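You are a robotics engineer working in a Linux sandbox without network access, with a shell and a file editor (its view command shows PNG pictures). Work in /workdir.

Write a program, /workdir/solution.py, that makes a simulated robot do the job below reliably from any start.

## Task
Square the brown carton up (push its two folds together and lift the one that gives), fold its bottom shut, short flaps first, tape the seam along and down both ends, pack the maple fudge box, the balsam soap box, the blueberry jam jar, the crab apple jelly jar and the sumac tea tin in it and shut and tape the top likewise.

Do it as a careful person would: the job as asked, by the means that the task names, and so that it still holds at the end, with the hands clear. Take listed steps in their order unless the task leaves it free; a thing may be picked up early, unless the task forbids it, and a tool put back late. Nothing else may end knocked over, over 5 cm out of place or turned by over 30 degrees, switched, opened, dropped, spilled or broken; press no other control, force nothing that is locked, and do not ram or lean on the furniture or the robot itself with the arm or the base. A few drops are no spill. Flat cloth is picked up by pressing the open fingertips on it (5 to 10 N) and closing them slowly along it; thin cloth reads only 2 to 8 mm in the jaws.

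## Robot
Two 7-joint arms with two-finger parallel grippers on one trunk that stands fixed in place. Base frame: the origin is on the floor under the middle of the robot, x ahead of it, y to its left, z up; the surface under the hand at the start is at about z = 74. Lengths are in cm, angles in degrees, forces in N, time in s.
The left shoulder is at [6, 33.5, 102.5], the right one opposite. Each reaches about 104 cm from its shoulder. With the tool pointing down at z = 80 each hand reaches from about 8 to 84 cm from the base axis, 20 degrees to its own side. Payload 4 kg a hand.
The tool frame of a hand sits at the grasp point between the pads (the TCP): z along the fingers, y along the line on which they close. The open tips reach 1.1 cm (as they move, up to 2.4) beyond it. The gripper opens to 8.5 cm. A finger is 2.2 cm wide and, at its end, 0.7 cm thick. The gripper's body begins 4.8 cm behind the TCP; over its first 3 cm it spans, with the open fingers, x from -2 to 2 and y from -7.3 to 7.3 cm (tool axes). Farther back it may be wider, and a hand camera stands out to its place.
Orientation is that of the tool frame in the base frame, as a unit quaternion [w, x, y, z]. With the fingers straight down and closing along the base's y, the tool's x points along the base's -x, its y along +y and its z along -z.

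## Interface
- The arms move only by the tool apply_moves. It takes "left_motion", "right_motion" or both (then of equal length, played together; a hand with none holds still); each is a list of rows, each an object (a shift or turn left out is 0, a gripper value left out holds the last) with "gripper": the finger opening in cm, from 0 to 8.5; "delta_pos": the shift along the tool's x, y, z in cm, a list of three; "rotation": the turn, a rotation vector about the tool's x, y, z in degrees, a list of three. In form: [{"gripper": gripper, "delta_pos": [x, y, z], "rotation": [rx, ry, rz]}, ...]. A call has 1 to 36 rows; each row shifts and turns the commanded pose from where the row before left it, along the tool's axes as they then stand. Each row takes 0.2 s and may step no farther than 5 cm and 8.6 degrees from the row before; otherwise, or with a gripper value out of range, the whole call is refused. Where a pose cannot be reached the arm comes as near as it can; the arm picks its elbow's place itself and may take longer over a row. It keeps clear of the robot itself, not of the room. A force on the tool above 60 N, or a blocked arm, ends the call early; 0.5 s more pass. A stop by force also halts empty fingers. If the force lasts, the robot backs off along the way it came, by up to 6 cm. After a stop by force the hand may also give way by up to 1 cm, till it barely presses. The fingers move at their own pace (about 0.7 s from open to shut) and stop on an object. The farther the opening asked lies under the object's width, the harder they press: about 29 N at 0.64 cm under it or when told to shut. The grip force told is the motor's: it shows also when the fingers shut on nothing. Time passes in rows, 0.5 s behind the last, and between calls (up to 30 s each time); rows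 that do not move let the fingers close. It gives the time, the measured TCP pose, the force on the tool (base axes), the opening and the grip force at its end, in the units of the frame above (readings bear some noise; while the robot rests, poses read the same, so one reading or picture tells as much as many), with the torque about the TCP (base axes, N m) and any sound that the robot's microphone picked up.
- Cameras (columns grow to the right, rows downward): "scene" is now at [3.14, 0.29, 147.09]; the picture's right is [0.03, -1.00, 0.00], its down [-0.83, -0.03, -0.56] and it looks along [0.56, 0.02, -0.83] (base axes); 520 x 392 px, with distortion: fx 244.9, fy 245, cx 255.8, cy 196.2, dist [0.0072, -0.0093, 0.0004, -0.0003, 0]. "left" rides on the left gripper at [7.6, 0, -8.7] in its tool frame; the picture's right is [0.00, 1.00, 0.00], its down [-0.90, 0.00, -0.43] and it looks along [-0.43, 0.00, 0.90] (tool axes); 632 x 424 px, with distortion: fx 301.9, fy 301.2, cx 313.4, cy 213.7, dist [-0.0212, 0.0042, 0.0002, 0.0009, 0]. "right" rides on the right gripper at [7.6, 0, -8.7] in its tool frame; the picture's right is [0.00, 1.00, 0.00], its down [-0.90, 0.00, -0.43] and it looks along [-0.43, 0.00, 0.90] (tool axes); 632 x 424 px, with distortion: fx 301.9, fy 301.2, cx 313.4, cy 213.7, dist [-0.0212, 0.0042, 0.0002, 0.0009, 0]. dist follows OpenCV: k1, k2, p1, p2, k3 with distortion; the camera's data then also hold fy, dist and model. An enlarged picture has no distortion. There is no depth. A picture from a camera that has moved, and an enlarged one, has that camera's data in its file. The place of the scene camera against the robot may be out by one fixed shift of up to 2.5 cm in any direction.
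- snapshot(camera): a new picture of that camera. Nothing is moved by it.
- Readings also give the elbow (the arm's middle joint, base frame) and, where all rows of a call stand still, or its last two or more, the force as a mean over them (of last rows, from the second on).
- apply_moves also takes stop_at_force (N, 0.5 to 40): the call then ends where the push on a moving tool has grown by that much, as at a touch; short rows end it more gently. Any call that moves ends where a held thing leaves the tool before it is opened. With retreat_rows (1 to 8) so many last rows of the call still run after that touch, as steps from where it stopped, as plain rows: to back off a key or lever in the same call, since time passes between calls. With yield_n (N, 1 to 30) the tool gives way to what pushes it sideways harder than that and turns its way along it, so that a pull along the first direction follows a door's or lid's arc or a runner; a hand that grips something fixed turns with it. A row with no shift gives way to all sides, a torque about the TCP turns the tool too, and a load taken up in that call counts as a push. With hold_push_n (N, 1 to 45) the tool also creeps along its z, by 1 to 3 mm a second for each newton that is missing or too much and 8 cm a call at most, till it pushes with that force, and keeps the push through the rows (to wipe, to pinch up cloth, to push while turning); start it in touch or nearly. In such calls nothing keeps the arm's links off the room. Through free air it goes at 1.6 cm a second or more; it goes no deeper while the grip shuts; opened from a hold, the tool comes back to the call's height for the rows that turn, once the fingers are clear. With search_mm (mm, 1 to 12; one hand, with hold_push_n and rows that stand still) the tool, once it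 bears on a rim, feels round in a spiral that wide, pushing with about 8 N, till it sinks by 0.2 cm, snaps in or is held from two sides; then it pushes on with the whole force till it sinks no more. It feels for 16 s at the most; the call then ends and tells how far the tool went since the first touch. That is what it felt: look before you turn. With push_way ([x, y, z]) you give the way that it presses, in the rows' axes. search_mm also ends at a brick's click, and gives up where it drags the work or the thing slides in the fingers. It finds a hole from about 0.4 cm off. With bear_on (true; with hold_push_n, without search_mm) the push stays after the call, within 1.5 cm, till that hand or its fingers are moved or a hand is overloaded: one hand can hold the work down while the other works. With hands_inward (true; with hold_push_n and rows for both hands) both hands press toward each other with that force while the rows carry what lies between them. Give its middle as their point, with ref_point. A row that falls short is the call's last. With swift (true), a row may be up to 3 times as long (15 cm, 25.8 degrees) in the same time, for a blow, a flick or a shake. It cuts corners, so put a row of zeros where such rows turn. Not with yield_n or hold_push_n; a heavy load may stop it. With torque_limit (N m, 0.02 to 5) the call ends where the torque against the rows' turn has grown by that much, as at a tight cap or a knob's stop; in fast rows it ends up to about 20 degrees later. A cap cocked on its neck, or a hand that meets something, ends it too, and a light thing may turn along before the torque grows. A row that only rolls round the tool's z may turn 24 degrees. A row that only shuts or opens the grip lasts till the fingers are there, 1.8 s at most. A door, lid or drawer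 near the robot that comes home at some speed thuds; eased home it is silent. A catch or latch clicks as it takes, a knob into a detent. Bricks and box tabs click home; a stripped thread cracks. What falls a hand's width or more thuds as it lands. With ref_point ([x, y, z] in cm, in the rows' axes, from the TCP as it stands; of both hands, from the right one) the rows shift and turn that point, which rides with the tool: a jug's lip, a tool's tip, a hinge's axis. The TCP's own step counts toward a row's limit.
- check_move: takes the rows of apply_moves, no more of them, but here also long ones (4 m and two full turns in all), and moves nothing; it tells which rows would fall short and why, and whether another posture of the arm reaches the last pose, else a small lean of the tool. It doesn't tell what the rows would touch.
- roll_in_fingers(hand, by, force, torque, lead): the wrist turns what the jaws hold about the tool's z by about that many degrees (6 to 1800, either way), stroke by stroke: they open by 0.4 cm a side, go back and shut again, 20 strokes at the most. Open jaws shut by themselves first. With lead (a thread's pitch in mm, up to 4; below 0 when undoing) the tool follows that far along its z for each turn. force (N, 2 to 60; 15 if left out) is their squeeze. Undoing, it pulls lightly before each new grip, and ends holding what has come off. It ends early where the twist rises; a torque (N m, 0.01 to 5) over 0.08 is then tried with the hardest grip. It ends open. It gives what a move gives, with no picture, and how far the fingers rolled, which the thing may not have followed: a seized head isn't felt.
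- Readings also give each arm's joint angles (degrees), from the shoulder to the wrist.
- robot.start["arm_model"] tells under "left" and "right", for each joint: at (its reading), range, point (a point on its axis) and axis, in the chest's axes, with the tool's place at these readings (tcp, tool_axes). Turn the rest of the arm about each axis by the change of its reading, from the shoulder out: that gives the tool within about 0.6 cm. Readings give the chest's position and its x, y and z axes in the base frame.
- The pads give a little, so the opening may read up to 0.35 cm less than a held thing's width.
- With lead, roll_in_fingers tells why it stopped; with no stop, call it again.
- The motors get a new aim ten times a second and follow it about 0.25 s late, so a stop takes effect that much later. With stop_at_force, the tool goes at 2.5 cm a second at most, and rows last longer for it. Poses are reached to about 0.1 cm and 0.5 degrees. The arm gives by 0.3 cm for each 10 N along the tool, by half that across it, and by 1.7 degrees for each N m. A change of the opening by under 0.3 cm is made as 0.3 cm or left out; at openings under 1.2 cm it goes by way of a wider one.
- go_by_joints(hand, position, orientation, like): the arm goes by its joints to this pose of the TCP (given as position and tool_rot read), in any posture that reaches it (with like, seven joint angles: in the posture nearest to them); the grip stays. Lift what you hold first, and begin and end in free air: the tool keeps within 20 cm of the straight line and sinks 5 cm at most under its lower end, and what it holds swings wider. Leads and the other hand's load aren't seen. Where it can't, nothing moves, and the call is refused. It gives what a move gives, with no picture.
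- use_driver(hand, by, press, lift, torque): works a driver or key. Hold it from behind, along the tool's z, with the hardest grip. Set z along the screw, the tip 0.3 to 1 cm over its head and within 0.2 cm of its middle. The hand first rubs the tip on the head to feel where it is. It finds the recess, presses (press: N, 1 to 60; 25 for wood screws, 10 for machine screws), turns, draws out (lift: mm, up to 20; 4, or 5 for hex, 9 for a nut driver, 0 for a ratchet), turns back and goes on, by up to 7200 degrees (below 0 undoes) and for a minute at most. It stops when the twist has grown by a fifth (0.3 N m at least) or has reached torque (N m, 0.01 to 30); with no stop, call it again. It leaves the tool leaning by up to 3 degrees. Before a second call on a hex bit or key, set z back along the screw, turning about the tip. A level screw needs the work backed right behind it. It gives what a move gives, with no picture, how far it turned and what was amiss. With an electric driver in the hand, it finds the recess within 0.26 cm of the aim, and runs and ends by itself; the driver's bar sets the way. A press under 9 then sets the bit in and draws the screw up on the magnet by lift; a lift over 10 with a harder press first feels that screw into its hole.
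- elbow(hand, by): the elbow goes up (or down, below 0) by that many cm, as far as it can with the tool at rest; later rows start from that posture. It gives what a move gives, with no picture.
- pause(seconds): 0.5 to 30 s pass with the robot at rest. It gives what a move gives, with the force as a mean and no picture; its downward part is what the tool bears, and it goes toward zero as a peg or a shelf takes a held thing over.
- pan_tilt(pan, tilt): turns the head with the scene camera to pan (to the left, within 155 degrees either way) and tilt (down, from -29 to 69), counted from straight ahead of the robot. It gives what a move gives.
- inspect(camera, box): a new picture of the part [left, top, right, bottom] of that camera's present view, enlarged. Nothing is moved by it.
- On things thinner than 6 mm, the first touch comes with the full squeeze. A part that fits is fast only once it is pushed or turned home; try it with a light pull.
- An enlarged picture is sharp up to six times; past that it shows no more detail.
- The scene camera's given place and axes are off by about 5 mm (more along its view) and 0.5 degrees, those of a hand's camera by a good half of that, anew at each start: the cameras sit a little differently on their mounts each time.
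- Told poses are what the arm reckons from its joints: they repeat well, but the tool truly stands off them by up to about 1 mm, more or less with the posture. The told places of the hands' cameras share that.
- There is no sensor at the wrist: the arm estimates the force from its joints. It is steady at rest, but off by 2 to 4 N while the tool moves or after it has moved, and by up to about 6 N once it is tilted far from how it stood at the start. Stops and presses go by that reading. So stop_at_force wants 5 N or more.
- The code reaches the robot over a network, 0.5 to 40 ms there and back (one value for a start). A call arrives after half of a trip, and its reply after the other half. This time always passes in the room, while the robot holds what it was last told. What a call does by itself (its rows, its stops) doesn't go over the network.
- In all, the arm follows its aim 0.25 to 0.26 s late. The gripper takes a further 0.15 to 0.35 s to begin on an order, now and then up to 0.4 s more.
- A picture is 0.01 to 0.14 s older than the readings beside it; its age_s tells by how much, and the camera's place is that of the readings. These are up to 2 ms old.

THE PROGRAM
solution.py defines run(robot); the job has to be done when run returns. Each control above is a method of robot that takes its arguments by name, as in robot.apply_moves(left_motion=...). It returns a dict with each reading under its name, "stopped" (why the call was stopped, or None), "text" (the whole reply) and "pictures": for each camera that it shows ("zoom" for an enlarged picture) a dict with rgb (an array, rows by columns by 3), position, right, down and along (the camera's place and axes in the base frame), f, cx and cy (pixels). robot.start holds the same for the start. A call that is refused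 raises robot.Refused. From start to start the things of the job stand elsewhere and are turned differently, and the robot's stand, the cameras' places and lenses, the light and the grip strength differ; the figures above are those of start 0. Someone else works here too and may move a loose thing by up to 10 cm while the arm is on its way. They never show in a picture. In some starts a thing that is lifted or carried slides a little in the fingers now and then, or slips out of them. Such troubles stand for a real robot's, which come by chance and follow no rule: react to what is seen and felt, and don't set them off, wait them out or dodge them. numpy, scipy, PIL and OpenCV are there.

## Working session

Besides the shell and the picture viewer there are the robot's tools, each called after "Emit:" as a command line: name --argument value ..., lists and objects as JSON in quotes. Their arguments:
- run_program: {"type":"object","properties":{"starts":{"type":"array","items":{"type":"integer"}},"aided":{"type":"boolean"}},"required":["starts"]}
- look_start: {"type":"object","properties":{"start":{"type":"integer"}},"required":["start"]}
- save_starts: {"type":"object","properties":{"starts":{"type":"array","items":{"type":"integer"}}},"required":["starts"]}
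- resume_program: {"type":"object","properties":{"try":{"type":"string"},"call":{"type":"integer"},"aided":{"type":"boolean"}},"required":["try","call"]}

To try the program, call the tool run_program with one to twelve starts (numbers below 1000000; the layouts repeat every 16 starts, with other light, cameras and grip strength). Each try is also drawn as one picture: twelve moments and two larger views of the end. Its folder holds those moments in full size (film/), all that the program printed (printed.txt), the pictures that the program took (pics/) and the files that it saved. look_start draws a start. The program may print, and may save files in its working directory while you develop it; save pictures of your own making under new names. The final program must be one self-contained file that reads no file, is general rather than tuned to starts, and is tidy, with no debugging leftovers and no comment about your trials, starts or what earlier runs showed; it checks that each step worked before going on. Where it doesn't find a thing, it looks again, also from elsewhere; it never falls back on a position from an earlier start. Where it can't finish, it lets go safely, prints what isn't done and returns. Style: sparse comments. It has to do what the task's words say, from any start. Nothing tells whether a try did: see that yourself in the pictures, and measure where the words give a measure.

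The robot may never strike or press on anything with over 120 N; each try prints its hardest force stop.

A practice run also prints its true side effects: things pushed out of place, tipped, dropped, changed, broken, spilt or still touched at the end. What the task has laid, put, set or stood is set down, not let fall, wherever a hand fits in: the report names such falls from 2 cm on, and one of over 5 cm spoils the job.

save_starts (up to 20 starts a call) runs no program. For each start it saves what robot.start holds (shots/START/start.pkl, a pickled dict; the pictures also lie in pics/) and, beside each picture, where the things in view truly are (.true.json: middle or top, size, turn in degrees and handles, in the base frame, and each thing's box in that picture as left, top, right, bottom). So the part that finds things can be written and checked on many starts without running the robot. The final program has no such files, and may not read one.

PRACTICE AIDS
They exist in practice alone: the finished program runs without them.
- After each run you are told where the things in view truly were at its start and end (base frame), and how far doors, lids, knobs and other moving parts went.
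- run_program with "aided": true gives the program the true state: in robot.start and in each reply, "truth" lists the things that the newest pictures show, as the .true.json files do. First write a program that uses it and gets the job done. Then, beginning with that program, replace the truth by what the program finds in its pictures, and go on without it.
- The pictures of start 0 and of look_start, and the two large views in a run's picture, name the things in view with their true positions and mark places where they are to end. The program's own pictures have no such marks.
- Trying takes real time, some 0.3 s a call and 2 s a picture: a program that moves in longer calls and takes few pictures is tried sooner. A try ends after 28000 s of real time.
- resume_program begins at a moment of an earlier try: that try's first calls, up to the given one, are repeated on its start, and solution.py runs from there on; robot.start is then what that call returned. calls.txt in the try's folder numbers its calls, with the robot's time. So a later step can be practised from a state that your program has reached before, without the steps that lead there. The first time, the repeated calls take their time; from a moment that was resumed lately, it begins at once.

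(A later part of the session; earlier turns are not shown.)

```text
truly, at the start (base frame, cm): brown carton middle [45.2, -5.9, 74.2], turned -97.0 degrees; maple fudge box middle [39.0, 21.6, 75.7], turned -175.0 degrees; brown carton inside top [40.7, -5.4, 82.8], turned -97.0 degrees; balsam soap box middle [46.8, 12.7, 75.4], turned -97.0 degrees; blueberry jam jar middle [25.6, 8.4, 77.0], turned 78.0 degrees; crab apple jelly jar middle [27.9, 23.1, 77.0], turned -141.0 degrees; sumac tea tin middle [58.6, 11.0, 77.1], turned -121.0 degrees; brown carton back wall middle [43.2, -22.8, 75.2], turned to 178.0 degrees (shut 90.0, open 0.0); brown carton back bottom flap middle [33.9, -21.7, 75.2], turned to 0.0 degrees (shut 90.0, open 0.0); brown carton back top flap middle [52.5, -23.9, 75.2], turned to 0.0 degrees (shut 90.0, open 0.0); brown carton left wall middle [45.6, -2.5, 74.9], turned to 2.0 degrees (shut 90.0, open 0.0); brown carton front bottom flap middle [35.8, -4.8, 74.2], turned to 0.0 degrees (shut 90.0, open 0.0); brown carton front top flap middle [54.5, -7.0, 74.2], turned to 0.0 degrees (shut 90.0, open 0.0); brown carton left bottom flap middle [36.6, -1.4, 74.9], turned to 0.0 degrees (shut 90.0, open 0.0); brown carton left top flap middle [54.5, -3.5, 74.9], turned to 0.0 degrees (shut 90.0, open 0.0); carton leaflet middle [71.6, -18.0, 87.3], turned -106.0 degrees
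truly, at the end (base frame, cm): brown carton middle [36.9, 4.6, 79.2], turned 30.0 degrees; maple fudge box middle [35.5, -6.4, 76.5], turned -150.0 degrees; balsam soap box middle [48.2, 0.9, 76.1], turned -151.0 degrees; blueberry jam jar middle [42.5, -2.4, 77.4], turned 48.0 degrees; crab apple jelly jar middle [43.3, -8.0, 77.3], turned 69.0 degrees; sumac tea tin middle [38.0, 1.2, 77.4], turned 59.0 degrees; red tape gun middle [38.1, -42.3, 76.9], turned 9.0 degrees; brown carton left top flap middle [34.6, -6.5, 83.9], turned to 90.0 degrees (shut 90.0, open 0.0); brown carton left wall middle [31.0, -8.8, 79.2], turned to 87.7 degrees (shut 90.0, open 0.0); brown carton back wall middle [46.1, -10.1, 79.2], turned to 92.3 degrees (shut 90.0, open 0.0); brown carton back top flap middle [44.0, -6.4, 84.3], turned to 90.1 degrees (shut 90.0, open 0.0)
truly, parts that move: brown carton back wall turns from 90 (shut) to 0 (open) degrees: 178 at the start, 87.7 to 178 on the way, 92.3 at the end; brown carton back bottom flap turns from 90 (shut) to 0 (open) degrees: 0 at the start, 0 to 90.3 on the way, 90 at the end; brown carton back top flap turns from 90 (shut) to 0 (open) degrees: 0 at the start, -0.5 to 90.3 on the way, 90.1 at the end; brown carton left wall turns from 90 (shut) to 0 (open) degrees: 2 at the start, 2 to 92.3 on the way, 87.7 at the end; brown carton front bottom flap turns from 90 (shut) to 0 (open) degrees: 0 at the start, -3.1 to 90.3 on the way, 90 at the end; brown carton front top flap turns from 90 (shut) to 0 (open) degrees: 0 at the start, -0.3 to 90.3 on the way, 90.2 at the end; brown carton left bottom flap turns from 90 (shut) to 0 (open) degrees: 0 at the start, 0 to 133.5 on the way, 89.7 at the end; brown carton left top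 flap turns from 90 (shut) to 0 (open) degrees: 0 at the start, 0 to 130.7 on the way, 90 at the end
The carton is packed and taped.

start 147: the program ran to its end; ended at 922 s after 427 calls; force stops 0; side effects: none; picture: runs/098_start147/film.png
truly, at the start (base frame, cm): brown carton middle [42.2, -8.8, 74.2], turned -82.0 degrees; maple fudge box middle [35.2, 29.4, 75.7], turned -59.0 degrees; brown carton inside top [37.8, -9.4, 82.8], turned -82.0 degrees; balsam soap box middle [60.0, 11.5, 75.4], turned -168.0 degrees; blueberry jam jar middle [24.1, 19.0, 77.0], turned -79.0 degrees; crab apple jelly jar middle [47.2, 17.9, 77.0], turned 51.0 degrees; sumac tea tin middle [34.3, 16.7, 77.1], turned -160.0 degrees; brown carton back top flap middle [53.8, -24.4, 75.2], turned to 0.0 degrees (shut 90.0, open 0.0); brown carton back wall middle [44.5, -25.6, 75.2], turned to 178.0 degrees (shut 90.0, open 0.0); brown carton back bottom flap middle [35.2, -26.9, 75.2], turned to 0.0 degrees (shut 90.0, open 0.0); brown carton front top flap middle [51.5, -7.5, 74.2], turned to 0.0 degrees (shut 90.0, open 0.0); brown carton left top flap middle [50.7, -4.1, 74.9], turned to 0.0 degrees (shut 90.0, open 0.0); brown carton left wall middle [41.8, -5.3, 74.9], turned to 2.0 degrees (shut 90.0, open 0.0); brown carton front bottom flap middle [32.9, -10.0, 74.2], turned to 0.0 degrees (shut 90.0, open 0.0); brown carton left bottom flap middle [32.9, -6.5, 74.9], turned to 0.0 degrees (shut 90.0, open 0.0); carton leaflet middle [80.1, -13.8, 87.3], turned -94.0 degrees
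truly, at the end (base frame, cm): brown carton middle [43.4, -0.1, 79.2], turned 22.0 degrees; maple fudge box middle [40.4, -10.7, 76.5], turned 23.0 degrees; balsam soap box middle [54.0, -5.1, 76.1], turned 23.0 degrees; blueberry jam jar middle [48.0, -7.7, 77.3], turned -117.0 degrees; crab apple jelly jar middle [48.4, -13.3, 77.3], turned 73.0 degrees; sumac tea tin middle [44.1, -3.4, 77.4], turned -137.0 degrees; red tape gun middle [49.4, -51.3, 76.9], turned -5.0 degrees; brown carton left top flap middle [39.7, -10.8, 83.9], turned to 89.9 degrees (shut 90.0, open 0.0); brown carton left wall middle [35.7, -12.6, 79.2], turned to 87.7 degrees (shut 90.0, open 0.0); brown carton back top flap middle [49.0, -11.9, 84.3], turned to 90.1 degrees (shut 90.0, open 0.0); brown carton back wall middle [50.6, -15.9, 79.2], turned to 92.3 degrees (shut 90.0, open 0.0); brown carton left bottom flap middle [39.7, -10.8, 74.5], turned to 89.7 degrees (shut 90.0, open 0.0)
truly, parts that move: brown carton back top flap turns from 90 (shut) to 0 (open) degrees: 0 at the start, -0.8 to 90.3 on the way, 90.1 at the end; brown carton back wall turns from 90 (shut) to 0 (open) degrees: 178 at the start, 90.3 to 178 on the way, 92.3 at the end; brown carton back bottom flap turns from 90 (shut) to 0 (open) degrees: 0 at the start, -0.4 to 90.3 on the way, 90 at the end; brown carton front top flap turns from 90 (shut) to 0 (open) degrees: 0 at the start, -0.7 to 90.3 on the way, 90.2 at the end; brown carton left top flap turns from 90 (shut) to 0 (open) degrees: 0 at the start, 0 to 130.5 on the way, 89.9 at the end; brown carton left wall turns from 90 (shut) to 0 (open) degrees: 2 at the start, 2 to 89.7 on the way, 87.7 at the end; brown carton front bottom flap turns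 from 90 (shut) to 0 (open) degrees: 0 at the start, -2.8 to 90.3 on the way, 90 at the end; brown carton left bottom flap turns from 90 (shut) to 0 (open) degrees: 0 at the start, 0 to 133.7 on the way, 89.7 at the end
The carton is packed and taped.

start 148: the program ran to its end; ended at 981 s after 456 calls; force stops 0; side effects: none; picture: runs/098_start148/film.png
truly, at the start (base frame, cm): brown carton middle [38.1, -19.8, 74.2], turned -96.0 degrees; maple fudge box middle [46.0, 13.7, 75.7], turned -22.0 degrees; brown carton inside top [33.7, -19.3, 82.8], turned -96.0 degrees; balsam soap box middle [57.5, 1.7, 75.4], turned -158.0 degrees; blueberry jam jar middle [35.3, 0.0, 77.0], turned 162.0 degrees; crab apple jelly jar middle [34.8, 19.5, 77.0], turned -158.0 degrees; sumac tea tin middle [43.9, -0.2, 77.1], turned -43.0 degrees; brown carton front top flap middle [47.5, -20.7, 74.2], turned to 0.0 degrees (shut 90.0, open 0.0); brown carton back top flap middle [45.8, -37.6, 75.2], turned to 0.0 degrees (shut 90.0, open 0.0); brown carton left top flap middle [47.4, -17.2, 74.9], turned to 0.0 degrees (shut 90.0, open 0.0); brown carton back wall middle [36.5, -36.7, 75.2], turned to 178.0 degrees (shut 90.0, open 0.0); brown carton left wall middle [38.5, -16.3, 74.9], turned to 2.0 degrees (shut 90.0, open 0.0); brown carton front bottom flap middle [28.8, -18.9, 74.2], turned to 0.0 degrees (shut 90.0, open 0.0); brown carton left bottom flap middle [29.5, -15.4, 74.9], turned to 0.0 degrees (shut 90.0, open 0.0); brown carton back bottom flap middle [27.1, -35.8, 75.2], turned to 0.0 degrees (shut 90.0, open 0.0); carton leaflet middle [83.3, -23.7, 87.3], turned -98.0 degrees
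truly, at the end (base frame, cm): brown carton middle [43.7, 0.0, 79.2], turned 22.0 degrees; maple fudge box middle [40.5, -10.5, 76.5], turned 22.0 degrees; balsam soap box middle [54.4, -5.0, 76.1], turned -158.0 degrees; blueberry jam jar middle [48.2, -7.4, 77.3], turned -176.0 degrees; crab apple jelly jar middle [48.5, -13.3, 77.3], turned -136.0 degrees; sumac tea tin middle [44.5, -3.2, 77.4], turned 68.0 degrees; red tape gun middle [47.1, -60.3, 76.9], turned 13.0 degrees; brown carton left top flap middle [39.9, -10.7, 83.9], turned to 89.9 degrees (shut 90.0, open 0.0); brown carton left wall middle [36.0, -12.5, 79.2], turned to 87.7 degrees (shut 90.0, open 0.0); brown carton back top flap middle [49.2, -11.8, 84.3], turned to 90.1 degrees (shut 90.0, open 0.0); brown carton back wall middle [50.8, -15.9, 79.2], turned to 92.3 degrees (shut 90.0, open 0.0)
truly, parts that move: brown carton front top flap turns from 90 (shut) to 0 (open) degrees: 0 at the start, 0 to 90.3 on the way, 90.2 at the end; brown carton back top flap turns from 90 (shut) to 0 (open) degrees: 0 at the start, -0.2 to 90.3 on the way, 90.1 at the end; brown carton left top flap turns from 90 (shut) to 0 (open) degrees: 0 at the start, 0 to 130.6 on the way, 89.9 at the end; brown carton back wall turns from 90 (shut) to 0 (open) degrees: 178 at the start, 85.8 to 178 on the way, 92.3 at the end; brown carton left wall turns from 90 (shut) to 0 (open) degrees: 2 at the start, 2 to 94.2 on the way, 87.7 at the end; brown carton front bottom flap turns from 90 (shut) to 0 (open) degrees: 0 at the start, -3.4 to 90.3 on the way, 90 at the end; brown carton left bottom flap turns from 90 (shut) to 0 (open) degrees: 0 at the start, 0 to 136.1 on the way, 89.7 at the end; brown carton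 back bottom flap turns from 90 (shut) to 0 (open) degrees: 0 at the start, -1.2 to 90.3 on the way, 90 at the end
The carton is packed and taped.

start 149: the program ran to its end; ended at 733 s after 334 calls; force stops 0; side effects: none; picture: runs/098_start149/film.png
truly, at the start (base frame, cm): brown carton middle [41.7, -10.0, 74.2], turned -83.0 degrees; maple fudge box middle [57.3, 29.1, 75.7], turned 145.0 degrees; brown carton inside top [37.3, -10.5, 82.8], turned -83.0 degrees; balsam soap box middle [64.9, -1.4, 75.4], turned -159.0 degrees; blueberry jam jar middle [41.0, 12.5, 77.0], turned 54.0 degrees; crab apple jelly jar middle [36.1, 25.8, 77.0], turned -113.0 degrees; sumac tea tin middle [57.5, 17.0, 77.1], turned -21.0 degrees; brown carton back wall middle [43.7, -26.9, 75.2], turned to 178.0 degrees (shut 90.0, open 0.0); brown carton back bottom flap middle [34.4, -27.9, 75.2], turned to 0.0 degrees (shut 90.0, open 0.0); brown carton back top flap middle [53.0, -25.8, 75.2], turned to 0.0 degrees (shut 90.0, open 0.0); brown carton left wall middle [41.3, -6.5, 74.9], turned to 2.0 degrees (shut 90.0, open 0.0); brown carton front bottom flap middle [32.4, -11.1, 74.2], turned to 0.0 degrees (shut 90.0, open 0.0); brown carton left bottom flap middle [32.4, -7.5, 74.9], turned to 0.0 degrees (shut 90.0, open 0.0); brown carton front top flap middle [51.1, -8.9, 74.2], turned to 0.0 degrees (shut 90.0, open 0.0); brown carton left top flap middle [50.3, -5.5, 74.9], turned to 0.0 degrees (shut 90.0, open 0.0)
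truly, at the end (base frame, cm): brown carton middle [46.2, -2.1, 79.2], turned 19.0 degrees; maple fudge box middle [42.7, -12.2, 76.5], turned -162.0 degrees; brown carton inside top [49.0, -10.3, 74.8], turned 19.0 degrees; balsam soap box middle [56.5, -7.6, 76.1], turned -162.0 degrees; blueberry jam jar middle [50.4, -9.7, 77.4], turned 132.0 degrees; crab apple jelly jar middle [50.4, -15.2, 77.4], turned 116.0 degrees; sumac tea tin middle [71.7, 16.1, 76.5], turned -87.0 degrees; brown carton left top flap middle [37.9, -14.2, 88.2], turned to 0.0 degrees (shut 90.0, open 0.0); brown carton back top flap middle [52.5, -18.3, 88.6], turned to -0.1 degrees (shut 90.0, open 0.0); red tape gun middle [58.0, -48.1, 76.9], turned -11.0 degrees; brown carton left wall middle [37.9, -14.2, 79.2], turned to 87.7 degrees (shut 90.0, open 0.0); brown carton back wall middle [52.5, -18.3, 79.2], turned to 92.3 degrees (shut 90.0, open 0.0); brown carton left bottom flap middle [41.9, -12.6, 74.6], turned to 89.8 degrees (shut 90.0, open 0.0)
truly, parts that move: brown carton back wall turns from 90 (shut) to 0 (open) degrees: 178 at the start, 90 to 178 on the way, 92.3 at the end; brown carton back bottom flap turns from 90 (shut) to 0 (open) degrees: 0 at the start, 0 to 90.3 on the way, 90 at the end; brown carton back top flap turns from 90 (shut) to 0 (open) degrees: 0 at the start, -0.7 to 2 on the way, -0.1 at the end; brown carton left wall turns from 90 (shut) to 0 (open) degrees: 2 at the start, 2 to 90 on the way, 87.7 at the end; brown carton front bottom flap turns from 90 (shut) to 0 (open) degrees: 0 at the start, -2.9 to 90.3 on the way, 90.1 at the end; brown carton left bottom flap turns from 90 (shut) to 0 (open) degrees: 0 at the start, 0 to 132.9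 on the way, 89.8 at the end; brown carton front top flap turns from 90 (shut) to 0 (open) degrees: 0 at the start, 0 to 2.2 on the way, 0.8 at the end; brown carton left top flap turns from 90 (shut) to 0 (open) degrees: 0 at the start, 0 to 0 on the way, 0 at the end
Once more: the tape gun slipped out.
Stopped while packing: the work is out of reach.
Not done: packing, shutting the top, taping the top.

start 150: the program ran to its end; ended at 900 s after 404 calls; force stops 0; side effects: none; picture: runs/098_start150/film.png
truly, at the start (base frame, cm): brown carton middle [52.0, -3.5, 74.2], turned -109.0 degrees; maple fudge box middle [45.2, 27.1, 75.7], turned 107.0 degrees; brown carton inside top [47.8, -2.1, 82.8], turned -109.0 degrees; balsam soap box middle [57.8, 15.6, 75.4], turned 133.0 degrees; blueberry jam jar middle [47.3, 15.2, 77.0], turned 153.0 degrees; crab apple jelly jar middle [37.6, 32.1, 77.0], turned -179.0 degrees; sumac tea tin middle [58.0, 25.9, 77.1], turned 27.0 degrees; brown carton back wall middle [46.6, -19.6, 75.2], turned to 178.0 degrees (shut 90.0, open 0.0); brown carton back bottom flap middle [37.7, -16.6, 75.2], turned to 0.0 degrees (shut 90.0, open 0.0); brown carton back top flap middle [55.5, -22.6, 75.2], turned to 0.0 degrees (shut 90.0, open 0.0); brown carton front bottom flap middle [43.1, -0.5, 74.2], turned to 0.0 degrees (shut 90.0, open 0.0); brown carton left wall middle [53.2, -0.2, 74.9], turned to 2.0 degrees (shut 90.0, open 0.0); brown carton left bottom flap middle [44.6, 2.7, 74.9], turned to 0.0 degrees (shut 90.0, open 0.0); brown carton front top flap middle [60.9, -6.5, 74.2], turned to 0.0 degrees (shut 90.0, open 0.0); brown carton left top flap middle [61.7, -3.0, 74.9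], turned to 0.0 degrees (shut 90.0, open 0.0); carton leaflet middle [81.8, -14.8, 87.3], turned -81.0 degrees
truly, at the end (base frame, cm): brown carton middle [43.8, -0.3, 79.2], turned 22.0 degrees; maple fudge box middle [40.9, -10.9, 76.5], turned 22.0 degrees; balsam soap box middle [54.4, -5.4, 76.1], turned 22.0 degrees; blueberry jam jar middle [48.3, -7.8, 77.3], turned 145.0 degrees; crab apple jelly jar middle [48.6, -13.7, 77.3], turned 173.0 degrees; sumac tea tin middle [44.4, -3.6, 77.4], turned 109.0 degrees; red tape gun middle [49.3, -51.1, 76.9], turned 5.0 degrees; brown carton left top flap middle [40.0, -11.0, 83.9], turned to 90.0 degrees (shut 90.0, open 0.0); brown carton left wall middle [36.1, -12.8, 79.2], turned to 87.7 degrees (shut 90.0, open 0.0); brown carton back top flap middle [49.3, -12.1, 84.3], turned to 90.1 degrees (shut 90.0, open 0.0); brown carton back wall middle [51.0, -16.1, 79.2], turned to 92.3 degrees (shut 90.0, open 0.0); brown carton left bottom flap middle [40.0, -11.0, 74.5], turned to 89.7 degrees (shut 90.0, open 0.0)
truly, parts that move: brown carton back wall turns from 90 (shut) to 0 (open) degrees: 178 at the start, 88.9 to 178 on the way, 92.3 at the end; brown carton back bottom flap turns from 90 (shut) to 0 (open) degrees: 0 at the start, -0.2 to 90.3 on the way, 90 at the end; brown carton back top flap turns from 90 (shut) to 0 (open) degrees: 0 at the start, -0.6 to 90.3 on the way, 90.1 at the end; brown carton front bottom flap turns from 90 (shut) to 0 (open) degrees: 0 at the start, -2 to 90.3 on the way, 90 at the end; brown carton left wall turns from 90 (shut) to 0 (open) degrees: 2 at the start, 2 to 91.1 on the way, 87.7 at the end; brown carton left bottom flap turns from 90 (shut) to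 0 (open) degrees: 0 at the start, 0 to 133.8 on the way, 89.7 at the end; brown carton front top flap turns from 90 (shut) to 0 (open) degrees: 0 at the start, 0 to 90.3 on the way, 90.2 at the end; brown carton left top flap turns from 90 (shut) to 0 (open) degrees: 0 at the start, 0 to 130.8 on the way, 90 at the end
The carton is packed and taped.

start 151: the program ran to its end; ended at 880 s after 403 calls; force stops 0; side effects: none; picture: runs/098_start151/film.png
truly, at the start (base frame, cm): brown carton middle [42.0, -9.5, 74.2], turned -90.0 degrees; maple fudge box middle [49.1, 7.8, 75.7], turned -24.0 degrees; brown carton inside top [37.5, -9.5, 82.8], turned -90.0 degrees; balsam soap box middle [48.7, 28.8, 75.4], turned -76.0 degrees; blueberry jam jar middle [61.5, 16.0, 77.0], turned -51.0 degrees; crab apple jelly jar middle [28.8, 28.1, 77.0], turned 13.0 degrees; sumac tea tin middle [28.4, 7.9, 77.1], turned -94.0 degrees; brown carton back top flap middle [51.4, -26.5, 75.2], turned to 0.0 degrees (shut 90.0, open 0.0); brown carton back wall middle [42.0, -26.5, 75.2], turned to 178.0 degrees (shut 90.0, open 0.0); brown carton front top flap middle [51.4, -9.5, 74.2], turned to 0.0 degrees (shut 90.0, open 0.0); brown carton left top flap middle [51.0, -6.0, 74.9], turned to 0.0 degrees (shut 90.0, open 0.0); brown carton left wall middle [42.0, -6.0, 74.9], turned to 2.0 degrees (shut 90.0, open 0.0); brown carton back bottom flap middle [32.6, -26.5, 75.2], turned to 0.0 degrees (shut 90.0, open 0.0); brown carton front bottom flap middle [32.6, -9.5, 74.2], turned to 0.0 degrees (shut 90.0, open 0.0); brown carton left bottom flap middle [33.0, -6.0, 74.9], turned to 0.0 degrees (shut 90.0, open 0.0); carton leaflet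 middle [82.9, -18.0, 87.3], turned -90.0 degrees
truly, at the end (base frame, cm): brown carton middle [43.5, -0.1, 79.2], turned 22.0 degrees; maple fudge box middle [40.5, -10.5, 76.5], turned 22.0 degrees; balsam soap box middle [54.3, -5.0, 76.1], turned -159.0 degrees; blueberry jam jar middle [48.2, -7.5, 77.4], turned -29.0 degrees; crab apple jelly jar middle [48.0, -13.1, 77.3], turned -145.0 degrees; sumac tea tin middle [44.2, -3.3, 77.4], turned -42.0 degrees; red tape gun middle [43.5, -53.1, 76.9], turned 7.0 degrees; brown carton left top flap middle [39.7, -10.8, 83.9], turned to 90.0 degrees (shut 90.0, open 0.0); brown carton left wall middle [35.7, -12.5, 79.2], turned to 87.7 degrees (shut 90.0, open 0.0); brown carton back top flap middle [49.0, -11.9, 84.3], turned to 90.1 degrees (shut 90.0, open 0.0); brown carton back wall middle [50.6, -15.9, 79.2], turned to 92.3 degrees (shut 90.0, open 0.0); brown carton left bottom flap middle [39.7, -10.8, 74.5], turned to 89.7 degrees (shut 90.0, open 0.0)
truly, parts that move: brown carton back top flap turns from 90 (shut) to 0 (open) degrees: 0 at the start, 0 to 90.3 on the way, 90.1 at the end; brown carton back wall turns from 90 (shut) to 0 (open) degrees: 178 at the start, 86.4 to 178 on the way, 92.3 at the end; brown carton front top flap turns from 90 (shut) to 0 (open) degrees: 0 at the start, -0.1 to 90.3 on the way, 90.2 at the end; brown carton left top flap turns from 90 (shut) to 0 (open) degrees: 0 at the start, 0 to 130.6 on the way, 90 at the end; brown carton left wall turns from 90 (shut) to 0 (open) degrees: 2 at the start, 2 to 93.6 on the way, 87.7 at the end; brown carton back bottom flap turns from 90 (shut) to 0 (open) degrees: 0 at the start, -0.3 to 90.3 on the way, 90 at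 the end; brown carton front bottom flap turns from 90 (shut) to 0 (open) degrees: 0 at the start, -2.9 to 90.3 on the way, 90 at the end; brown carton left bottom flap turns from 90 (shut) to 0 (open) degrees: 0 at the start, 0 to 135.1 on the way, 89.7 at the end
The carton is packed and taped.

start 152: the program ran to its end; ended at 930 s after 418 calls; force stops 0; side effects: none; picture: runs/098_start152/film.png
truly, at the start (base frame, cm): brown carton middle [34.2, -12.2, 74.2], turned -80.0 degrees; maple fudge box middle [51.1, 15.9, 75.7], turned -129.0 degrees; brown carton inside top [29.8, -13.0, 82.8], turned -80.0 degrees; balsam soap box middle [60.6, 2.6, 75.4], turned -82.0 degrees; blueberry jam jar middle [34.1, 8.7, 77.0], turned -43.0 degrees; crab apple jelly jar middle [24.6, 14.5, 77.0], turned 13.0 degrees; sumac tea tin middle [52.1, -1.5, 77.1], turned 65.0 degrees; brown carton back top flap middle [46.4, -27.3, 75.2], turned to 0.0 degrees (shut 90.0, open 0.0); brown carton back wall middle [37.2, -28.9, 75.2], turned to 178.0 degrees (shut 90.0, open 0.0); brown carton front top flap middle [43.4, -10.5, 74.2], turned to 0.0 degrees (shut 90.0, open 0.0); brown carton left top flap middle [42.4, -7.1, 74.9], turned to 0.0 degrees (shut 90.0, open 0.0); brown carton left wall middle [33.6, -8.7, 74.9], turned to 2.0 degrees (shut 90.0, open 0.0); brown carton back bottom flap middle [27.9, -30.6, 75.2], turned to 0.0 degrees (shut 90.0, open 0.0); brown carton front bottom flap middle [25.0, -13.8, 74.2], turned to 0.0 degrees (shut 90.0, open 0.0); brown carton left bottom flap middle [24.7, -10.3, 74.9], turned to 0.0 degrees (shut 90.0, open 0.0)
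truly, at the end (base frame, cm): brown carton middle [43.0, 0.5, 79.2], turned 23.0 degrees; maple fudge box middle [40.3, -10.1, 76.5], turned -157.0 degrees; balsam soap box middle [53.7, -4.4, 76.1], turned -157.0 degrees; blueberry jam jar middle [47.7, -7.1, 77.3], turned -50.0 degrees; crab apple jelly jar middle [48.0, -12.7, 77.3], turned -113.0 degrees; sumac tea tin middle [44.0, -3.0, 77.4], turned -92.0 degrees; red tape gun middle [37.1, -62.4, 76.9], turned 3.0 degrees; brown carton left top flap middle [39.4, -10.3, 83.9], turned to 90.0 degrees (shut 90.0, open 0.0); brown carton left wall middle [35.5, -12.1, 79.2], turned to 87.7 degrees (shut 90.0, open 0.0); brown carton back top flap middle [48.7, -11.2, 84.3], turned to 90.1 degrees (shut 90.0, open 0.0); brown carton back wall middle [50.4, -15.2, 79.2], turned to 92.3 degrees (shut 90.0, open 0.0)
truly, parts that move: brown carton back top flap turns from 90 (shut) to 0 (open) degrees: 0 at the start, -0.8 to 90.3 on the way, 90.1 at the end; brown carton back wall turns from 90 (shut) to 0 (open) degrees: 178 at the start, 88.1 to 178 on the way, 92.3 at the end; brown carton front top flap turns from 90 (shut) to 0 (open) degrees: 0 at the start, -0.1 to 90.3 on the way, 90.2 at the end; brown carton left top flap turns from 90 (shut) to 0 (open) degrees: 0 at the start, 0 to 129.7 on the way, 90 at the end; brown carton left wall turns from 90 (shut) to 0 (open) degrees: 2 at the start, 2 to 91.9 on the way, 87.7 at the end; brown carton back bottom flap turns from 90 (shut) to 0 (open) degrees: 0 at the start, -0.5 to 90.3 on the way, 90 at the end; brown carton front bottom flap turns from 90 (shut) to 0 (open) degrees: 0 at the start, -2.3 to 90.3 on the way, 90 at the end; brown carton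 left bottom flap turns from 90 (shut) to 0 (open) degrees: 0 at the start, 0 to 134.9 on the way, 89.7 at the end
The carton is packed and taped.

start 154: the program ran to its end; ended at 948 s after 429 calls; force stops 0; side effects: none; picture: runs/098_start154/film.png
truly, at the start (base frame, cm): brown carton middle [52.0, -19.5, 74.2], turned -90.0 degrees; maple fudge box middle [45.8, 15.6, 75.7], turned 119.0 degrees; brown carton inside top [47.5, -19.5, 82.8], turned -90.0 degrees; balsam soap box middle [62.2, 8.2, 75.4], turned -139.0 degrees; blueberry jam jar middle [40.0, -1.2, 77.0], turned -109.0 degrees; crab apple jelly jar middle [72.4, 4.5, 77.0], turned 136.0 degrees; sumac tea tin middle [52.9, -4.4, 77.1], turned -91.0 degrees; brown carton back wall middle [52.0, -36.5, 75.2], turned to 178.0 degrees (shut 90.0, open 0.0); brown carton back bottom flap middle [42.6, -36.5, 75.2], turned to 0.0 degrees (shut 90.0, open 0.0); brown carton front bottom flap middle [42.6, -19.5, 74.2], turned to 0.0 degrees (shut 90.0, open 0.0); brown carton left bottom flap middle [43.0, -16.0, 74.9], turned to 0.0 degrees (shut 90.0, open 0.0); brown carton left wall middle [52.0, -16.0, 74.9], turned to 2.0 degrees (shut 90.0, open 0.0); brown carton back top flap middle [61.4, -36.5, 75.2], turned to 0.0 degrees (shut 90.0, open 0.0); brown carton front top flap middle [61.4, -19.5, 74.2], turned to 0.0 degrees (shut 90.0, open 0.0); brown carton left top flap middle [61.0, -16.0, 74.9], turned to 0.0 degrees (shut 90.0, open 0.0); red tape gun middle [53.8, -62.8, 76.9], turned 5.0 degrees
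truly, at the end (base frame, cm): brown carton middle [45.3, -1.7, 79.2], turned 20.0 degrees; maple fudge box middle [41.8, -12.3, 76.5], turned -160.0 degrees; balsam soap box middle [56.0, -7.2, 76.1], turned -160.0 degrees; blueberry jam jar middle [49.5, -9.5, 77.4], turned -116.0 degrees; crab apple jelly jar middle [49.6, -15.1, 77.3], turned 125.0 degrees; sumac tea tin middle [45.8, -4.9, 77.4], turned 52.0 degrees; red tape gun middle [53.7, -62.7, 76.9], turned 5.0 degrees; brown carton left top flap middle [41.1, -12.3, 83.9], turned to 90.0 degrees (shut 90.0, open 0.0); brown carton left wall middle [37.1, -13.9, 79.2], turned to 87.7 degrees (shut 90.0, open 0.0); brown carton back top flap middle [50.3, -13.7, 84.3], turned to 90.1 degrees (shut 90.0, open 0.0); brown carton back wall middle [51.8, -17.8, 79.2], turned to 92.3 degrees (shut 90.0, open 0.0); brown carton left bottom flap middle [41.1, -12.3, 74.5], turned to 89.7 degrees (shut 90.0, open 0.0)
truly, parts that move: brown carton back wall turns from 90 (shut) to 0 (open) degrees: 178 at the start, 87.4 to 178 on the way, 92.3 at the end; brown carton back bottom flap turns from 90 (shut) to 0 (open) degrees: 0 at the start, -0.3 to 90.3 on the way, 90 at the end; brown carton front bottom flap turns from 90 (shut) to 0 (open) degrees: 0 at the start, -2 to 90.3 on the way, 90 at the end; brown carton left bottom flap turns from 90 (shut) to 0 (open) degrees: 0 at the start, 0 to 136.3 on the way, 89.7 at the end; brown carton left wall turns from 90 (shut) to 0 (open) degrees: 2 at the start, 2 to 92.6 on the way, 87.7 at the end; brown carton back top flap turns from 90 (shut) to 0 (open) degrees: 0 at the start, -1.4 to 90.3 on the way, 90.1 at the end; brown carton front top flap turns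 from 90 (shut) to 0 (open) degrees: 0 at the start, -0.5 to 90.3 on the way, 90.2 at the end; brown carton left top flap turns from 90 (shut) to 0 (open) degrees: 0 at the start, 0 to 130.3 on the way, 90 at the end
The carton is packed and taped.

start 155: the program ran to its end; ended at 928 s after 422 calls; force stops 0; side effects: none; picture: runs/098_start155/film.png
truly, at the start (base frame, cm): brown carton middle [45.2, -2.1, 74.2], turned -93.0 degrees; maple fudge box middle [44.1, 25.0, 75.7], turned -27.0 degrees; brown carton inside top [40.8, -1.8, 82.8], turned -93.0 degrees; balsam soap box middle [29.6, 29.2, 75.4], turned -100.0 degrees; blueberry jam jar middle [51.3, 36.3, 77.0], turned 178.0 degrees; crab apple jelly jar middle [38.2, 16.5, 77.0], turned -103.0 degrees; sumac tea tin middle [64.6, 20.2, 77.1], turned 143.0 degrees; brown carton left bottom flap middle [36.4, 1.9, 74.9], turned to 0.0 degrees (shut 90.0, open 0.0); brown carton front bottom flap middle [35.9, -1.6, 74.2], turned to 0.0 degrees (shut 90.0, open 0.0); brown carton left wall middle [45.4, 1.5, 74.9], turned to 2.0 degrees (shut 90.0, open 0.0); brown carton back bottom flap middle [35.1, -18.6, 75.2], turned to 0.0 degrees (shut 90.0, open 0.0); brown carton back wall middle [44.5, -19.0, 75.2], turned to 178.0 degrees (shut 90.0, open 0.0); brown carton left top flap middle [54.4, 1.0, 74.9], turned to 0.0 degrees (shut 90.0, open 0.0); brown carton front top flap middle [54.6, -2.5, 74.2], turned to 0.0 degrees (shut 90.0, open 0.0); brown carton back top flap middle [53.8, -19.5, 75.2], turned to 0.0 degrees (shut 90.0, open 0.0)
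truly, at the end (base frame, cm): brown carton middle [43.3, -0.3, 79.2], turned 23.0 degrees; maple fudge box middle [40.4, -10.9, 76.5], turned 23.0 degrees; balsam soap box middle [54.2, -5.3, 76.1], turned 22.0 degrees; blueberry jam jar middle [48.0, -7.8, 77.3], turned 140.0 degrees; crab apple jelly jar middle [48.2, -13.5, 77.3], turned 129.0 degrees; sumac tea tin middle [44.0, -3.6, 77.4], turned -167.0 degrees; red tape gun middle [46.8, -41.3, 76.9], turned 0.0 degrees; brown carton left top flap middle [39.6, -11.1, 83.9], turned to 90.0 degrees (shut 90.0, open 0.0); brown carton left wall middle [35.7, -12.9, 79.2], turned to 87.7 degrees (shut 90.0, open 0.0); brown carton back top flap middle [48.9, -12.1, 84.3], turned to 90.1 degrees (shut 90.0, open 0.0); brown carton back wall middle [50.6, -16.1, 79.2], turned to 92.3 degrees (shut 90.0, open 0.0); brown carton left bottom flap middle [39.6, -11.1, 74.5], turned to 89.7 degrees (shut 90.0, open 0.0)
truly, parts that move: brown carton left bottom flap turns from 90 (shut) to 0 (open) degrees: 0 at the start, 0 to 132.9 on the way, 89.7 at the end; brown carton front bottom flap turns from 90 (shut) to 0 (open) degrees: 0 at the start, -2.9 to 90.3 on the way, 90 at the end; brown carton left wall turns from 90 (shut) to 0 (open) degrees: 2 at the start, 2 to 90.4 on the way, 87.7 at the end; brown carton back bottom flap turns from 90 (shut) to 0 (open) degrees: 0 at the start, -0.3 to 90.3 on the way, 90 at the end; brown carton back wall turns from 90 (shut) to 0 (open) degrees: 178 at the start, 89.6 to 178 on the way, 92.3 at the end; brown carton left top flap turns from 90 (shut) to 0 (open) degrees: 0 at the start, 0 to 130.5 on the way, 90 at the end; brown carton front top flap turns from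 90 (shut) to 0 (open) degrees: 0 at the start, -0.4 to 90.3 on the way, 90.2 at the end; brown carton back top flap turns from 90 (shut) to 0 (open) degrees: 0 at the start, -1.3 to 90.3 on the way, 90.1 at the end
The carton is packed and taped.
```

```bash
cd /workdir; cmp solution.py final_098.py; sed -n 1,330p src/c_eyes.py
```

```text
def prism(outline, low, high):
    return A([[x, y, z] for x, y in outline for z in (low, high)])


def oblong(half_s, half_l, s=0.0):
    return [(s + a * half_s, b * half_l) for a in (-1, 1) for b in (-1, 1)]


def circle(radius, centre=(0, 0)):
    return [(centre[0] + radius * cosd(a), centre[1] + radius * sind(a)) for a in range(0, 360, 12)]


def over(value, level, width):
    return np.clip((value - level) / width + 0.5, 0, 1)


# A shape is its tint, the corners of its convex parts of that tint, and further outlines that show as edges.
def good_shape(name, on_card=False):
    length, width, height = GOODS[name]
    tint = ('cream', 'green', 'purple', 'red', 'other')[list(GOODS).index(name)]
    if 'jar' in name:
        return tint, [prism(circle(2.1), height - 1.3, height)], []
    if 'tin' in name and on_card:
        return 'grey', [prism(circle(2.2), height, height)], []
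    base = circle(width / 2) if length == width else oblong(length / 2, width / 2)
    body, top = prism(base, 0, height), prism(base, height, height)
    return (tint, [top], [body]) if tint == 'cream' else (tint, [body], [top])


def lying_shape(name):
    """A round good on its side, with its lid toward s."""
    _, width, height = GOODS[name]
    lid, body = prism(circle(width / 2), height - 1.1, height), prism(circle(width / 2), 0, height - 1.1)
    parts = body, lid
    if 'jar' in name:
        parts = prism(circle(2.1), height - 1.1, height), prism(circle(2.3), 0.3, height - 1.9)
    tinted, shiny = ((corners - UP * height / 2) @ rot(Y, -90) + UP * width / 2 for corners in parts)
    return good_shape(name)[0], [tinted], [shiny]


def carton_shape(half_s, half_l, low, high, shear, lying):
    """Folded card springs back, so the carton is never quite square."""
    skew = np.outer(UP, Y) if lying else np.outer(Y, X)
    corners = prism(oblong(half_s - 0.23, half_l - 0.15), low, high)
    return 'card', [corners + corners @ skew * sind(shear)], []


FLAT_SHAPE = 'card', [A([[s, l, z] for s in (-13.5, 13.5) for l, z in (
    (20.2, 0), (20.2, 0.75), (3.5, 1.4), (-3.5, 0), (-20.2, 0.65), (-20.2, 1.4))])], []
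GUN_HANDLE, GUN_ROLL = prism(oblong(6.35, 1.05), -1.2, 1.2), prism(circle(5.35, GUN_HUB), -2.4, 2.4)
GUN_SHAPE = 'red', [GUN_HANDLE, prism(circle(3.55, GUN_HUB), 2.4, 2.4)], []
# The gun at rest, by how far it has tipped about its handle.
GUN_RESTS = {tipped: ('gun', [part @ (rot(Y, -pitch) @ rot(X, tipped)).T + UP * rise
                              for part in (GUN_HANDLE, GUN_ROLL)], [])
             for tipped, pitch, rise in ((0, 0, 0), (90, 7, -1), (-90, 21, 0.5), (180, 0, 0))}
LEAFLET_SHAPE = 'other', [A([[s, l, z] for l in (-21, 21) for s, z in ((0, 0), (13.9, 26.3))])], []


class View:
    """A picture with its camera; colours are taken relative to the grey of the table."""

    def __init__(self, picture, shift=0.0, turn=0.0):
        self.position = rot(UP, turn) @ picture['position'] + shift
        self.axes = rot(UP, turn) @ np.column_stack([picture['right'], picture['down'], picture['along']])
        self.focal = A([picture['f'], picture.get('fy', picture['f'])])
        self.centre = A([picture['cx'], picture['cy']])
        self.dist = picture.get('dist', np.zeros(5))
        logs = np.log(cv2.GaussianBlur(picture['rgb'].astype(np.float32), (0, 0), 0.8) + 8)
        self.size = A(logs.shape[1::-1])
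        table = self.project(A([[[x, y, TABLE] for x in range(35, 67)] for y in range(-75, 37)]))
        pixels = self.sample(logs, table)[self.shows(table)]
        pale = pixels[(np.ptp(pixels, axis=1) < 0.32) & (np.abs(pixels.mean(axis=1) - 4.85) < 0.7)]
        grey = pale[pale[:, 0] - pale[:, 2] < 0.18]
        self.tone = logs - (np.median(grey, axis=0) if len(grey) > 50 else np.float32(5))
        r, g, b = self.tone.transpose(2, 0, 1)
        bright, warm, green = (r + g + b) / 3, r - b, g - (r + b) / 2
        lit, unlike_card = over(logs.max(axis=2), 3.9, 0.3), over(r - g - 2.5 * (g - b), 0, 0.2)
        self.tints = {'card': lit * over(warm, 0.3, 0.3) * over(green, -0.15, 0.1),
                      'red': lit * over(-green, 0.1, 0.12) * over(warm, 0.17, 0.14) * unlike_card,
                      'purple': lit * over(-green, 0.14, 0.16) * over(-warm - 0.3 * green, -0.05, 0.1),
                      'green': lit * over(green, 0.08, 0.1) * over(g - r, 0.02, 0.06),
                      'cream': over(bright + warm, 0.22, 0.2) * over(-np.hypot(warm, 2 * green), -0.4, 0.1),
                      'grey': over(-warm, -0.25, 0.2) * over(bright, -0.8, 0.3),
                      'other': np.maximum(over(np.hypot(warm, 2 * green), 0.14, 0.14), over(bright, 0.17, 0.15)),
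                      'table': (np.hypot(warm, 2 * green) < 0.12) * over(-np.abs(bright), -0.3, 0.1)}
        self.tints['gun'] = np.maximum(self.tints['red'], self.tints['card'])

    def project(self, p):
        d = (p - self.position) @ self.axes
        x, y = np.moveaxis(d[..., :2] / np.maximum(d[..., 2:], 1), -1, 0)
        k1, k2, p1, p2, _ = self.dist
        rr = np.minimum(x * x + y * y, 3)
        k = 1 + rr * (k1 + rr * k2)
        bent = x * k + 2 * p1 * x * y + p2 * (rr + 2 * x * x), y * k + 2 * p2 * x * y + p1 * (rr + 2 * y * y)
        return (np.stack(bent, axis=-1) * self.focal + self.centre).astype(np.float32)

    def shows(self, pixels):
        return np.all((pixels > 2) & (pixels < self.size - 3), axis=-1)

    def sample(self, image, pixels):
        return cv2.remap(image, pixels.astype(np.float32), None, cv2.INTER_LINEAR, borderMode=cv2.BORDER_REPLICATE)

    def outline(self, corners, spot, count):
        """Points on the outline of a convex part as seen from here, and its outward normals in the picture."""
        pixels = self.project(spot.c + corners @ rot(UP, spot.yaw).T)
        ring = cv2.convexHull(pixels, returnPoints=False)[:, 0]
        sides = pixels[np.roll(ring, -1)] - pixels[ring]
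        ends = np.r_[0, np.cumsum(norm(sides))]
        marks = (np.arange(count) + 0.5) / count * ends[-1]
        side = np.searchsorted(ends, marks) - 1
        part = (marks - ends[side]) / norm(sides)[side]
        points = corners[ring[side]] + (corners[np.roll(ring, -1)[side]] - corners[ring[side]]) * part[:, None]
        return points, unit(sides[side])[:, ::-1] * [1, -1]

    def match(self, shape, spot, shifts, turn, blur):
        """How well the shape's outline parts its tint from the rest, for the spot turned and shifted; up to 1."""
        tint, parts, edges = shape
        spot = Spot(spot.c, spot.yaw + turn)
        apart = max(1.6, blur * self.focal[0] / norm(spot.c - self.position))
        score = 0
        for i, corners in enumerate(parts + edges):
            points, normals = self.outline(corners, spot, 120 if tint == 'card' else 48)
            pixels = self.project(spot.c + points @ rot(UP, spot.yaw).T + shifts[:, None])
            inner, outer = pixels - normals * apart, pixels + normals * apart
            step = norm(self.sample(self.tone, inner) - self.sample(self.tone, outer))
            step = step / (step + 0.25)
            if i < len(parts):
                inner, outer = self.sample(self.tints[tint], inner), self.sample(self.tints[tint], outer)
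                step = 0.7 * (inner - outer) + 0.5 * step * np.maximum(inner, 0.3)
            score = score + (step * self.shows(pixels)).mean(axis=-1) * (1 if i < len(parts) else 0.5)
        return score / (len(parts) + 0.5 * len(edges))


def fit(views, shape, seeds, reach, swing, allowed=None, depth=0.0):
    """The spot within reach and swing of a seed where the shape matches best, and its score.

    With depth, the shape may also move that far along the line of sight.
    """
    size = max(np.ptp(np.vstack(shape[1]), axis=0)[:2]) / 2
    first = min(max(1.0, size / 8), max(reach, 0.5) / 2)

    def search(spot, step, n, turns, deep):
        ray = unit(spot.c - views[0].position)
        grid = np.arange(-n, n + 1) * step
        shifts = A([[x, y, 0] for x in grid for y in grid])[:, None] + np.outer(np.unique([-deep, 0, deep]), ray)
        shifts = shifts.reshape(-1, 3)
        scores = A([sum(view.match(shape, spot, shifts, turn, 0.75 * step) for view in views) for turn in turns])
        if allowed:
            scores = scores - 9 * ~allowed(spot.c + shifts)
        i, k = np.unravel_index(np.argmax(scores), scores.shape)
        return scores[i, k], Spot(spot.c + shifts[k], spot.yaw + turns[i])

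    turn = min(swing, np.degrees(1.2 * first / size))
    turns = np.arange(-np.ceil(swing / turn), np.ceil(swing / turn) + 1) * turn if swing else [0]
    coarse = sorted((search(seed, first, int(np.ceil(reach / first)), turns, 0) for seed in seeds), key=lambda f: -f[0])
    fine = []
    for _, spot in coarse[:5]:
        for scale in 0.65 ** np.arange(1, 10):
            turns = np.unique(np.arange(-2, 3) * turn * scale)
            score, spot = search(spot, first * scale, 2, turns, depth * scale)
        fine.append((spot, score))
    return max(fine, key=lambda f: f[1])


def fit_lying(view, shape, seeds, reach, allowed):
    """The outline leaves in doubt which end is which; the glints on the glass or the metal lid tell."""
    _, (tinted,), (shiny,) = shape
    band = (shiny[::2] + shiny[1::2]) / 2
    band = band[None, band[:, 2] > 3.2]

    def glints(spot):
        return view.sample(view.tone, view.project(spot.c + band @ rot(UP, spot.yaw).T)).mean(axis=-1).std()

    first, _ = fit([view], shape, seeds, reach, 180, allowed)
    ways = first, Spot(first.at(2 * tinted[:, 0].mean()), first.yaw + 180)
    return max((fit([view], shape, [way], 0.8, 15, allowed) for way in ways), key=lambda f: f[1] + glints(f[0]))


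def tiles(xs, ys, z=TABLE, yaw=0):
    return [Spot([x, y, z], yaw) for x in xs for y in ys]


GUN_PLACES = tiles(range(16, 81, 10), range(-84, 7, 10), GUN_LEVEL)


def border(views, inward, nearest, farthest, span):
    """The table's border that faces against the yaw inward, as a spot on it whose s points onto the table."""
    depths = np.arange(nearest - 3, farthest + 3, 0.5)
    found = []
    for turn in range(-6, 7):
        line = Spot([0, 0, TABLE], inward + turn)
        grid = line.c + depths[:, None, None] * line.s + np.arange(*span)[:, None] * line.l
        table = np.max([view.sample(view.tints['table'].astype(np.float32), pixels) * view.shows(pixels)
                        for view in views for pixels in [view.project(grid)]], axis=0).mean(axis=1)
        rise = np.convolve(table, [1, 2, 2, 2, 0, -2, -2, -2, -1], 'valid')
        found.append((rise.max(), Spot(line.at(depths[rise.argmax() + 4]), line.yaw)))
    return max(found, key=lambda f: f[0])[1]


class Eyes:
    """Finds things by their shapes. What it cannot find, it gives as None."""

    def __init__(self, robot, hands):
        self.robot, self.hands = robot, hands
        self.shift = {camera: np.zeros(3) for camera in HANDS + ('scene',)}
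        self.turn, self.pan = 0.0, None

    def face(self, pan):
        if pan != self.pan:
            self.pan = pan
            self.robot.pan_tilt(pan=pan, tilt=57)
            self.wide()

    def seek(self, look, what):
        """Looks again with the head turned where the first look fails."""
        for pan in (-5, 12, -22):
            self.face(pan)
            found = look()
            if found:
                break
        self.face(-5)
        if not found:
            raise Miss(what + ' is not to be seen')
        return found

    def from_hand(self, hand):
        return View(self.robot.snapshot(camera=hand)['pictures'][hand], self.hands.pose(hand)[1] @ self.shift[hand])

    def wide(self):
        self.picture = self.robot.snapshot(camera='scene')['pictures']['scene']
        return View(self.picture, self.shift['scene'], self.turn)

    def close_up(self, spot, half_s, half_l, top):
        view = View(self.picture, self.shift['scene'], self.turn)
        corners = at_height(spot.c, 0) + prism(oblong(half_s, half_l), TABLE, top) @ rot(UP, spot.yaw).T
        pixels = view.project(corners)
        low = np.clip(pixels.min(axis=0), 0, view.size - 60)
        high = np.clip(pixels.max(axis=0), low + 60, view.size)
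        reply = self.robot.inspect(camera='scene', box=[int(v) for v in (*low, *high)])
        return View(reply['pictures']['zoom'], self.shift['scene'], self.turn)

    @staticmethod
    def sure(found, least=0.35):
        return found[0] if found[1] > least else None

    def flat_from_above(self, depth=0.0):
        spot, _ = fit([self.wide()], FLAT_SHAPE, tiles(range(30, 71, 12), range(-40, 9, 12)), 6, 35)
        return self.sure(fit([self.close_up(spot, 18, 25, TABLE)], FLAT_SHAPE, [spot], 1.5, 2, depth=depth))

    def measure_hand_camera(self, hand, flat):
        """Rolling the hand by half a turn reverses what its camera is off by. Gives the carton's true place."""
        hands = self.hands
        side = flat.l * SIDE[hand]
        options = []
        for lean in (5, 20, 35):
            z = -UP * cosd(lean) - side * sind(lean)
            for way in (1, -1):
                for end in (1, -1):
                    R = tool(z, end * flat.s)
                    poses = [(flat.c + S @ [3, 0, -29], S) for a in range(0, 181, 20) for S in [R @ rot(UP, way * a)]]
                    room = min(map(hands.room_at, poses))
                    options.append((hands.cost(hand, poses) + lean / 20 + max(0, 3 - room), poses))
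        poses = min(options, key=lambda option: option[0])[1]
        hands.travel(hand, poses, gap=8.5)
        self.shift[hand] = np.zeros(3)
        rows, seen = [], []
        for i in range(2):
            if i:
                hands.go(**{hand: poses[1:]}, turn=8.5)
            seen.append(self.sure(fit([self.from_hand(hand)], FLAT_SHAPE, [flat], 4, 4, depth=0.8), 0.3))
            rows.append(np.column_stack([X, Y, -hands.pose(hand)[1]]))
        hands.park(hand)
        if None in seen:
            return None
        x, y, *shift = np.linalg.lstsq(np.vstack(rows), np.hstack([s.c - UP * TABLE for s in seen]), rcond=None)[0]
        self.shift[hand] = A(shift)
        return Spot([x, y, TABLE], (seen[0].yaw + seen[1].yaw) / 2)

    def measure_cameras(self):
        """All the cameras sit a little off their told places. The flat carton shows by how much."""
        self.shift['scene'], self.turn = np.zeros(3), 0.0
        before = self.flat_from_above(2.2)
        if not before:
            return None
        left, right = (self.measure_hand_camera(h, Spot(at_height(before.c, TABLE), before.yaw)) for h in HANDS)
        after = self.flat_from_above(2.2)
        if not (left and right and after and after.near(before, 0.5, 1) and left.near(right, 0.7, 2)):
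            return None
        flat, seen = left.toward(right, 0.5), before.toward(after, 0.5)
        self.turn = flat.yaw - seen.yaw
        self.shift['scene'] = flat.c - rot(UP, self.turn) @ seen.c
        return flat

    def leaflet(self):
        return self.sure(fit([self.wide()], LEAFLET_SHAPE, tiles(range(58, 95, 12), range(-40, 21, 12)), 6, 25), 0.3)

    def borders(self, things):
        views = [self.wide(), self.from_hand('left')]
        x, y = A([spot.c[:2] for spot in things]).T
        return border(views, 0, 10, x.min(), (-40, 35)), border(views, -90, -75, -y.max(), (20, 70))

    def goods(self, names):
        """What the head does not see, the left hand looks for from above."""
        found = dict.fromkeys(names)
        for place in (None, (40, 25), (55, 5), (35, 0)):
            missing = sorted((name for name in names if not found[name]), key=lambda name: 'tin' in name)
            if missing and place:
                self.hands.travel('left', [(A([*place, 106.0]), leaning(-X, 0))], gap=8.5)
            if missing:
                view = self.from_hand('left') if place else self.close_up(Spot([46, 15, TABLE], 0), 32, 32, TABLE + 6)
            for name in missing:
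                found[name] = self.find_good(view, name, tiles(range(20, 78, 10), range(-12, 50, 10)), 5, found)
        if not all(found.values()):
            raise Trouble('the %s is not to be seen' % next(name for name in names if not found[name]))
        return found

    def find_good(self, view, name, seeds, reach, others, least=0.54):
        def allowed(p):
            gaps = [norm((p - spot.c)[:, :2]) - 4.5 for other, spot in others.items() if spot and other != name]
            return np.min(gaps + [self.hands.from_blocks(p)], axis=0) > 0

        found = fit([view], good_shape(name), seeds, reach, 90 * ('box' in name), allowed)
        if 'box' not in name and found[1] < 0.75:
            spot, score = fit_lying(view, lying_shape(name), seeds, reach, allowed)
            if score > max(found[1] + 0.05, 0.47):
                return Spot(spot.c, spot.yaw, 90)
        return self.sure(found, least)
```

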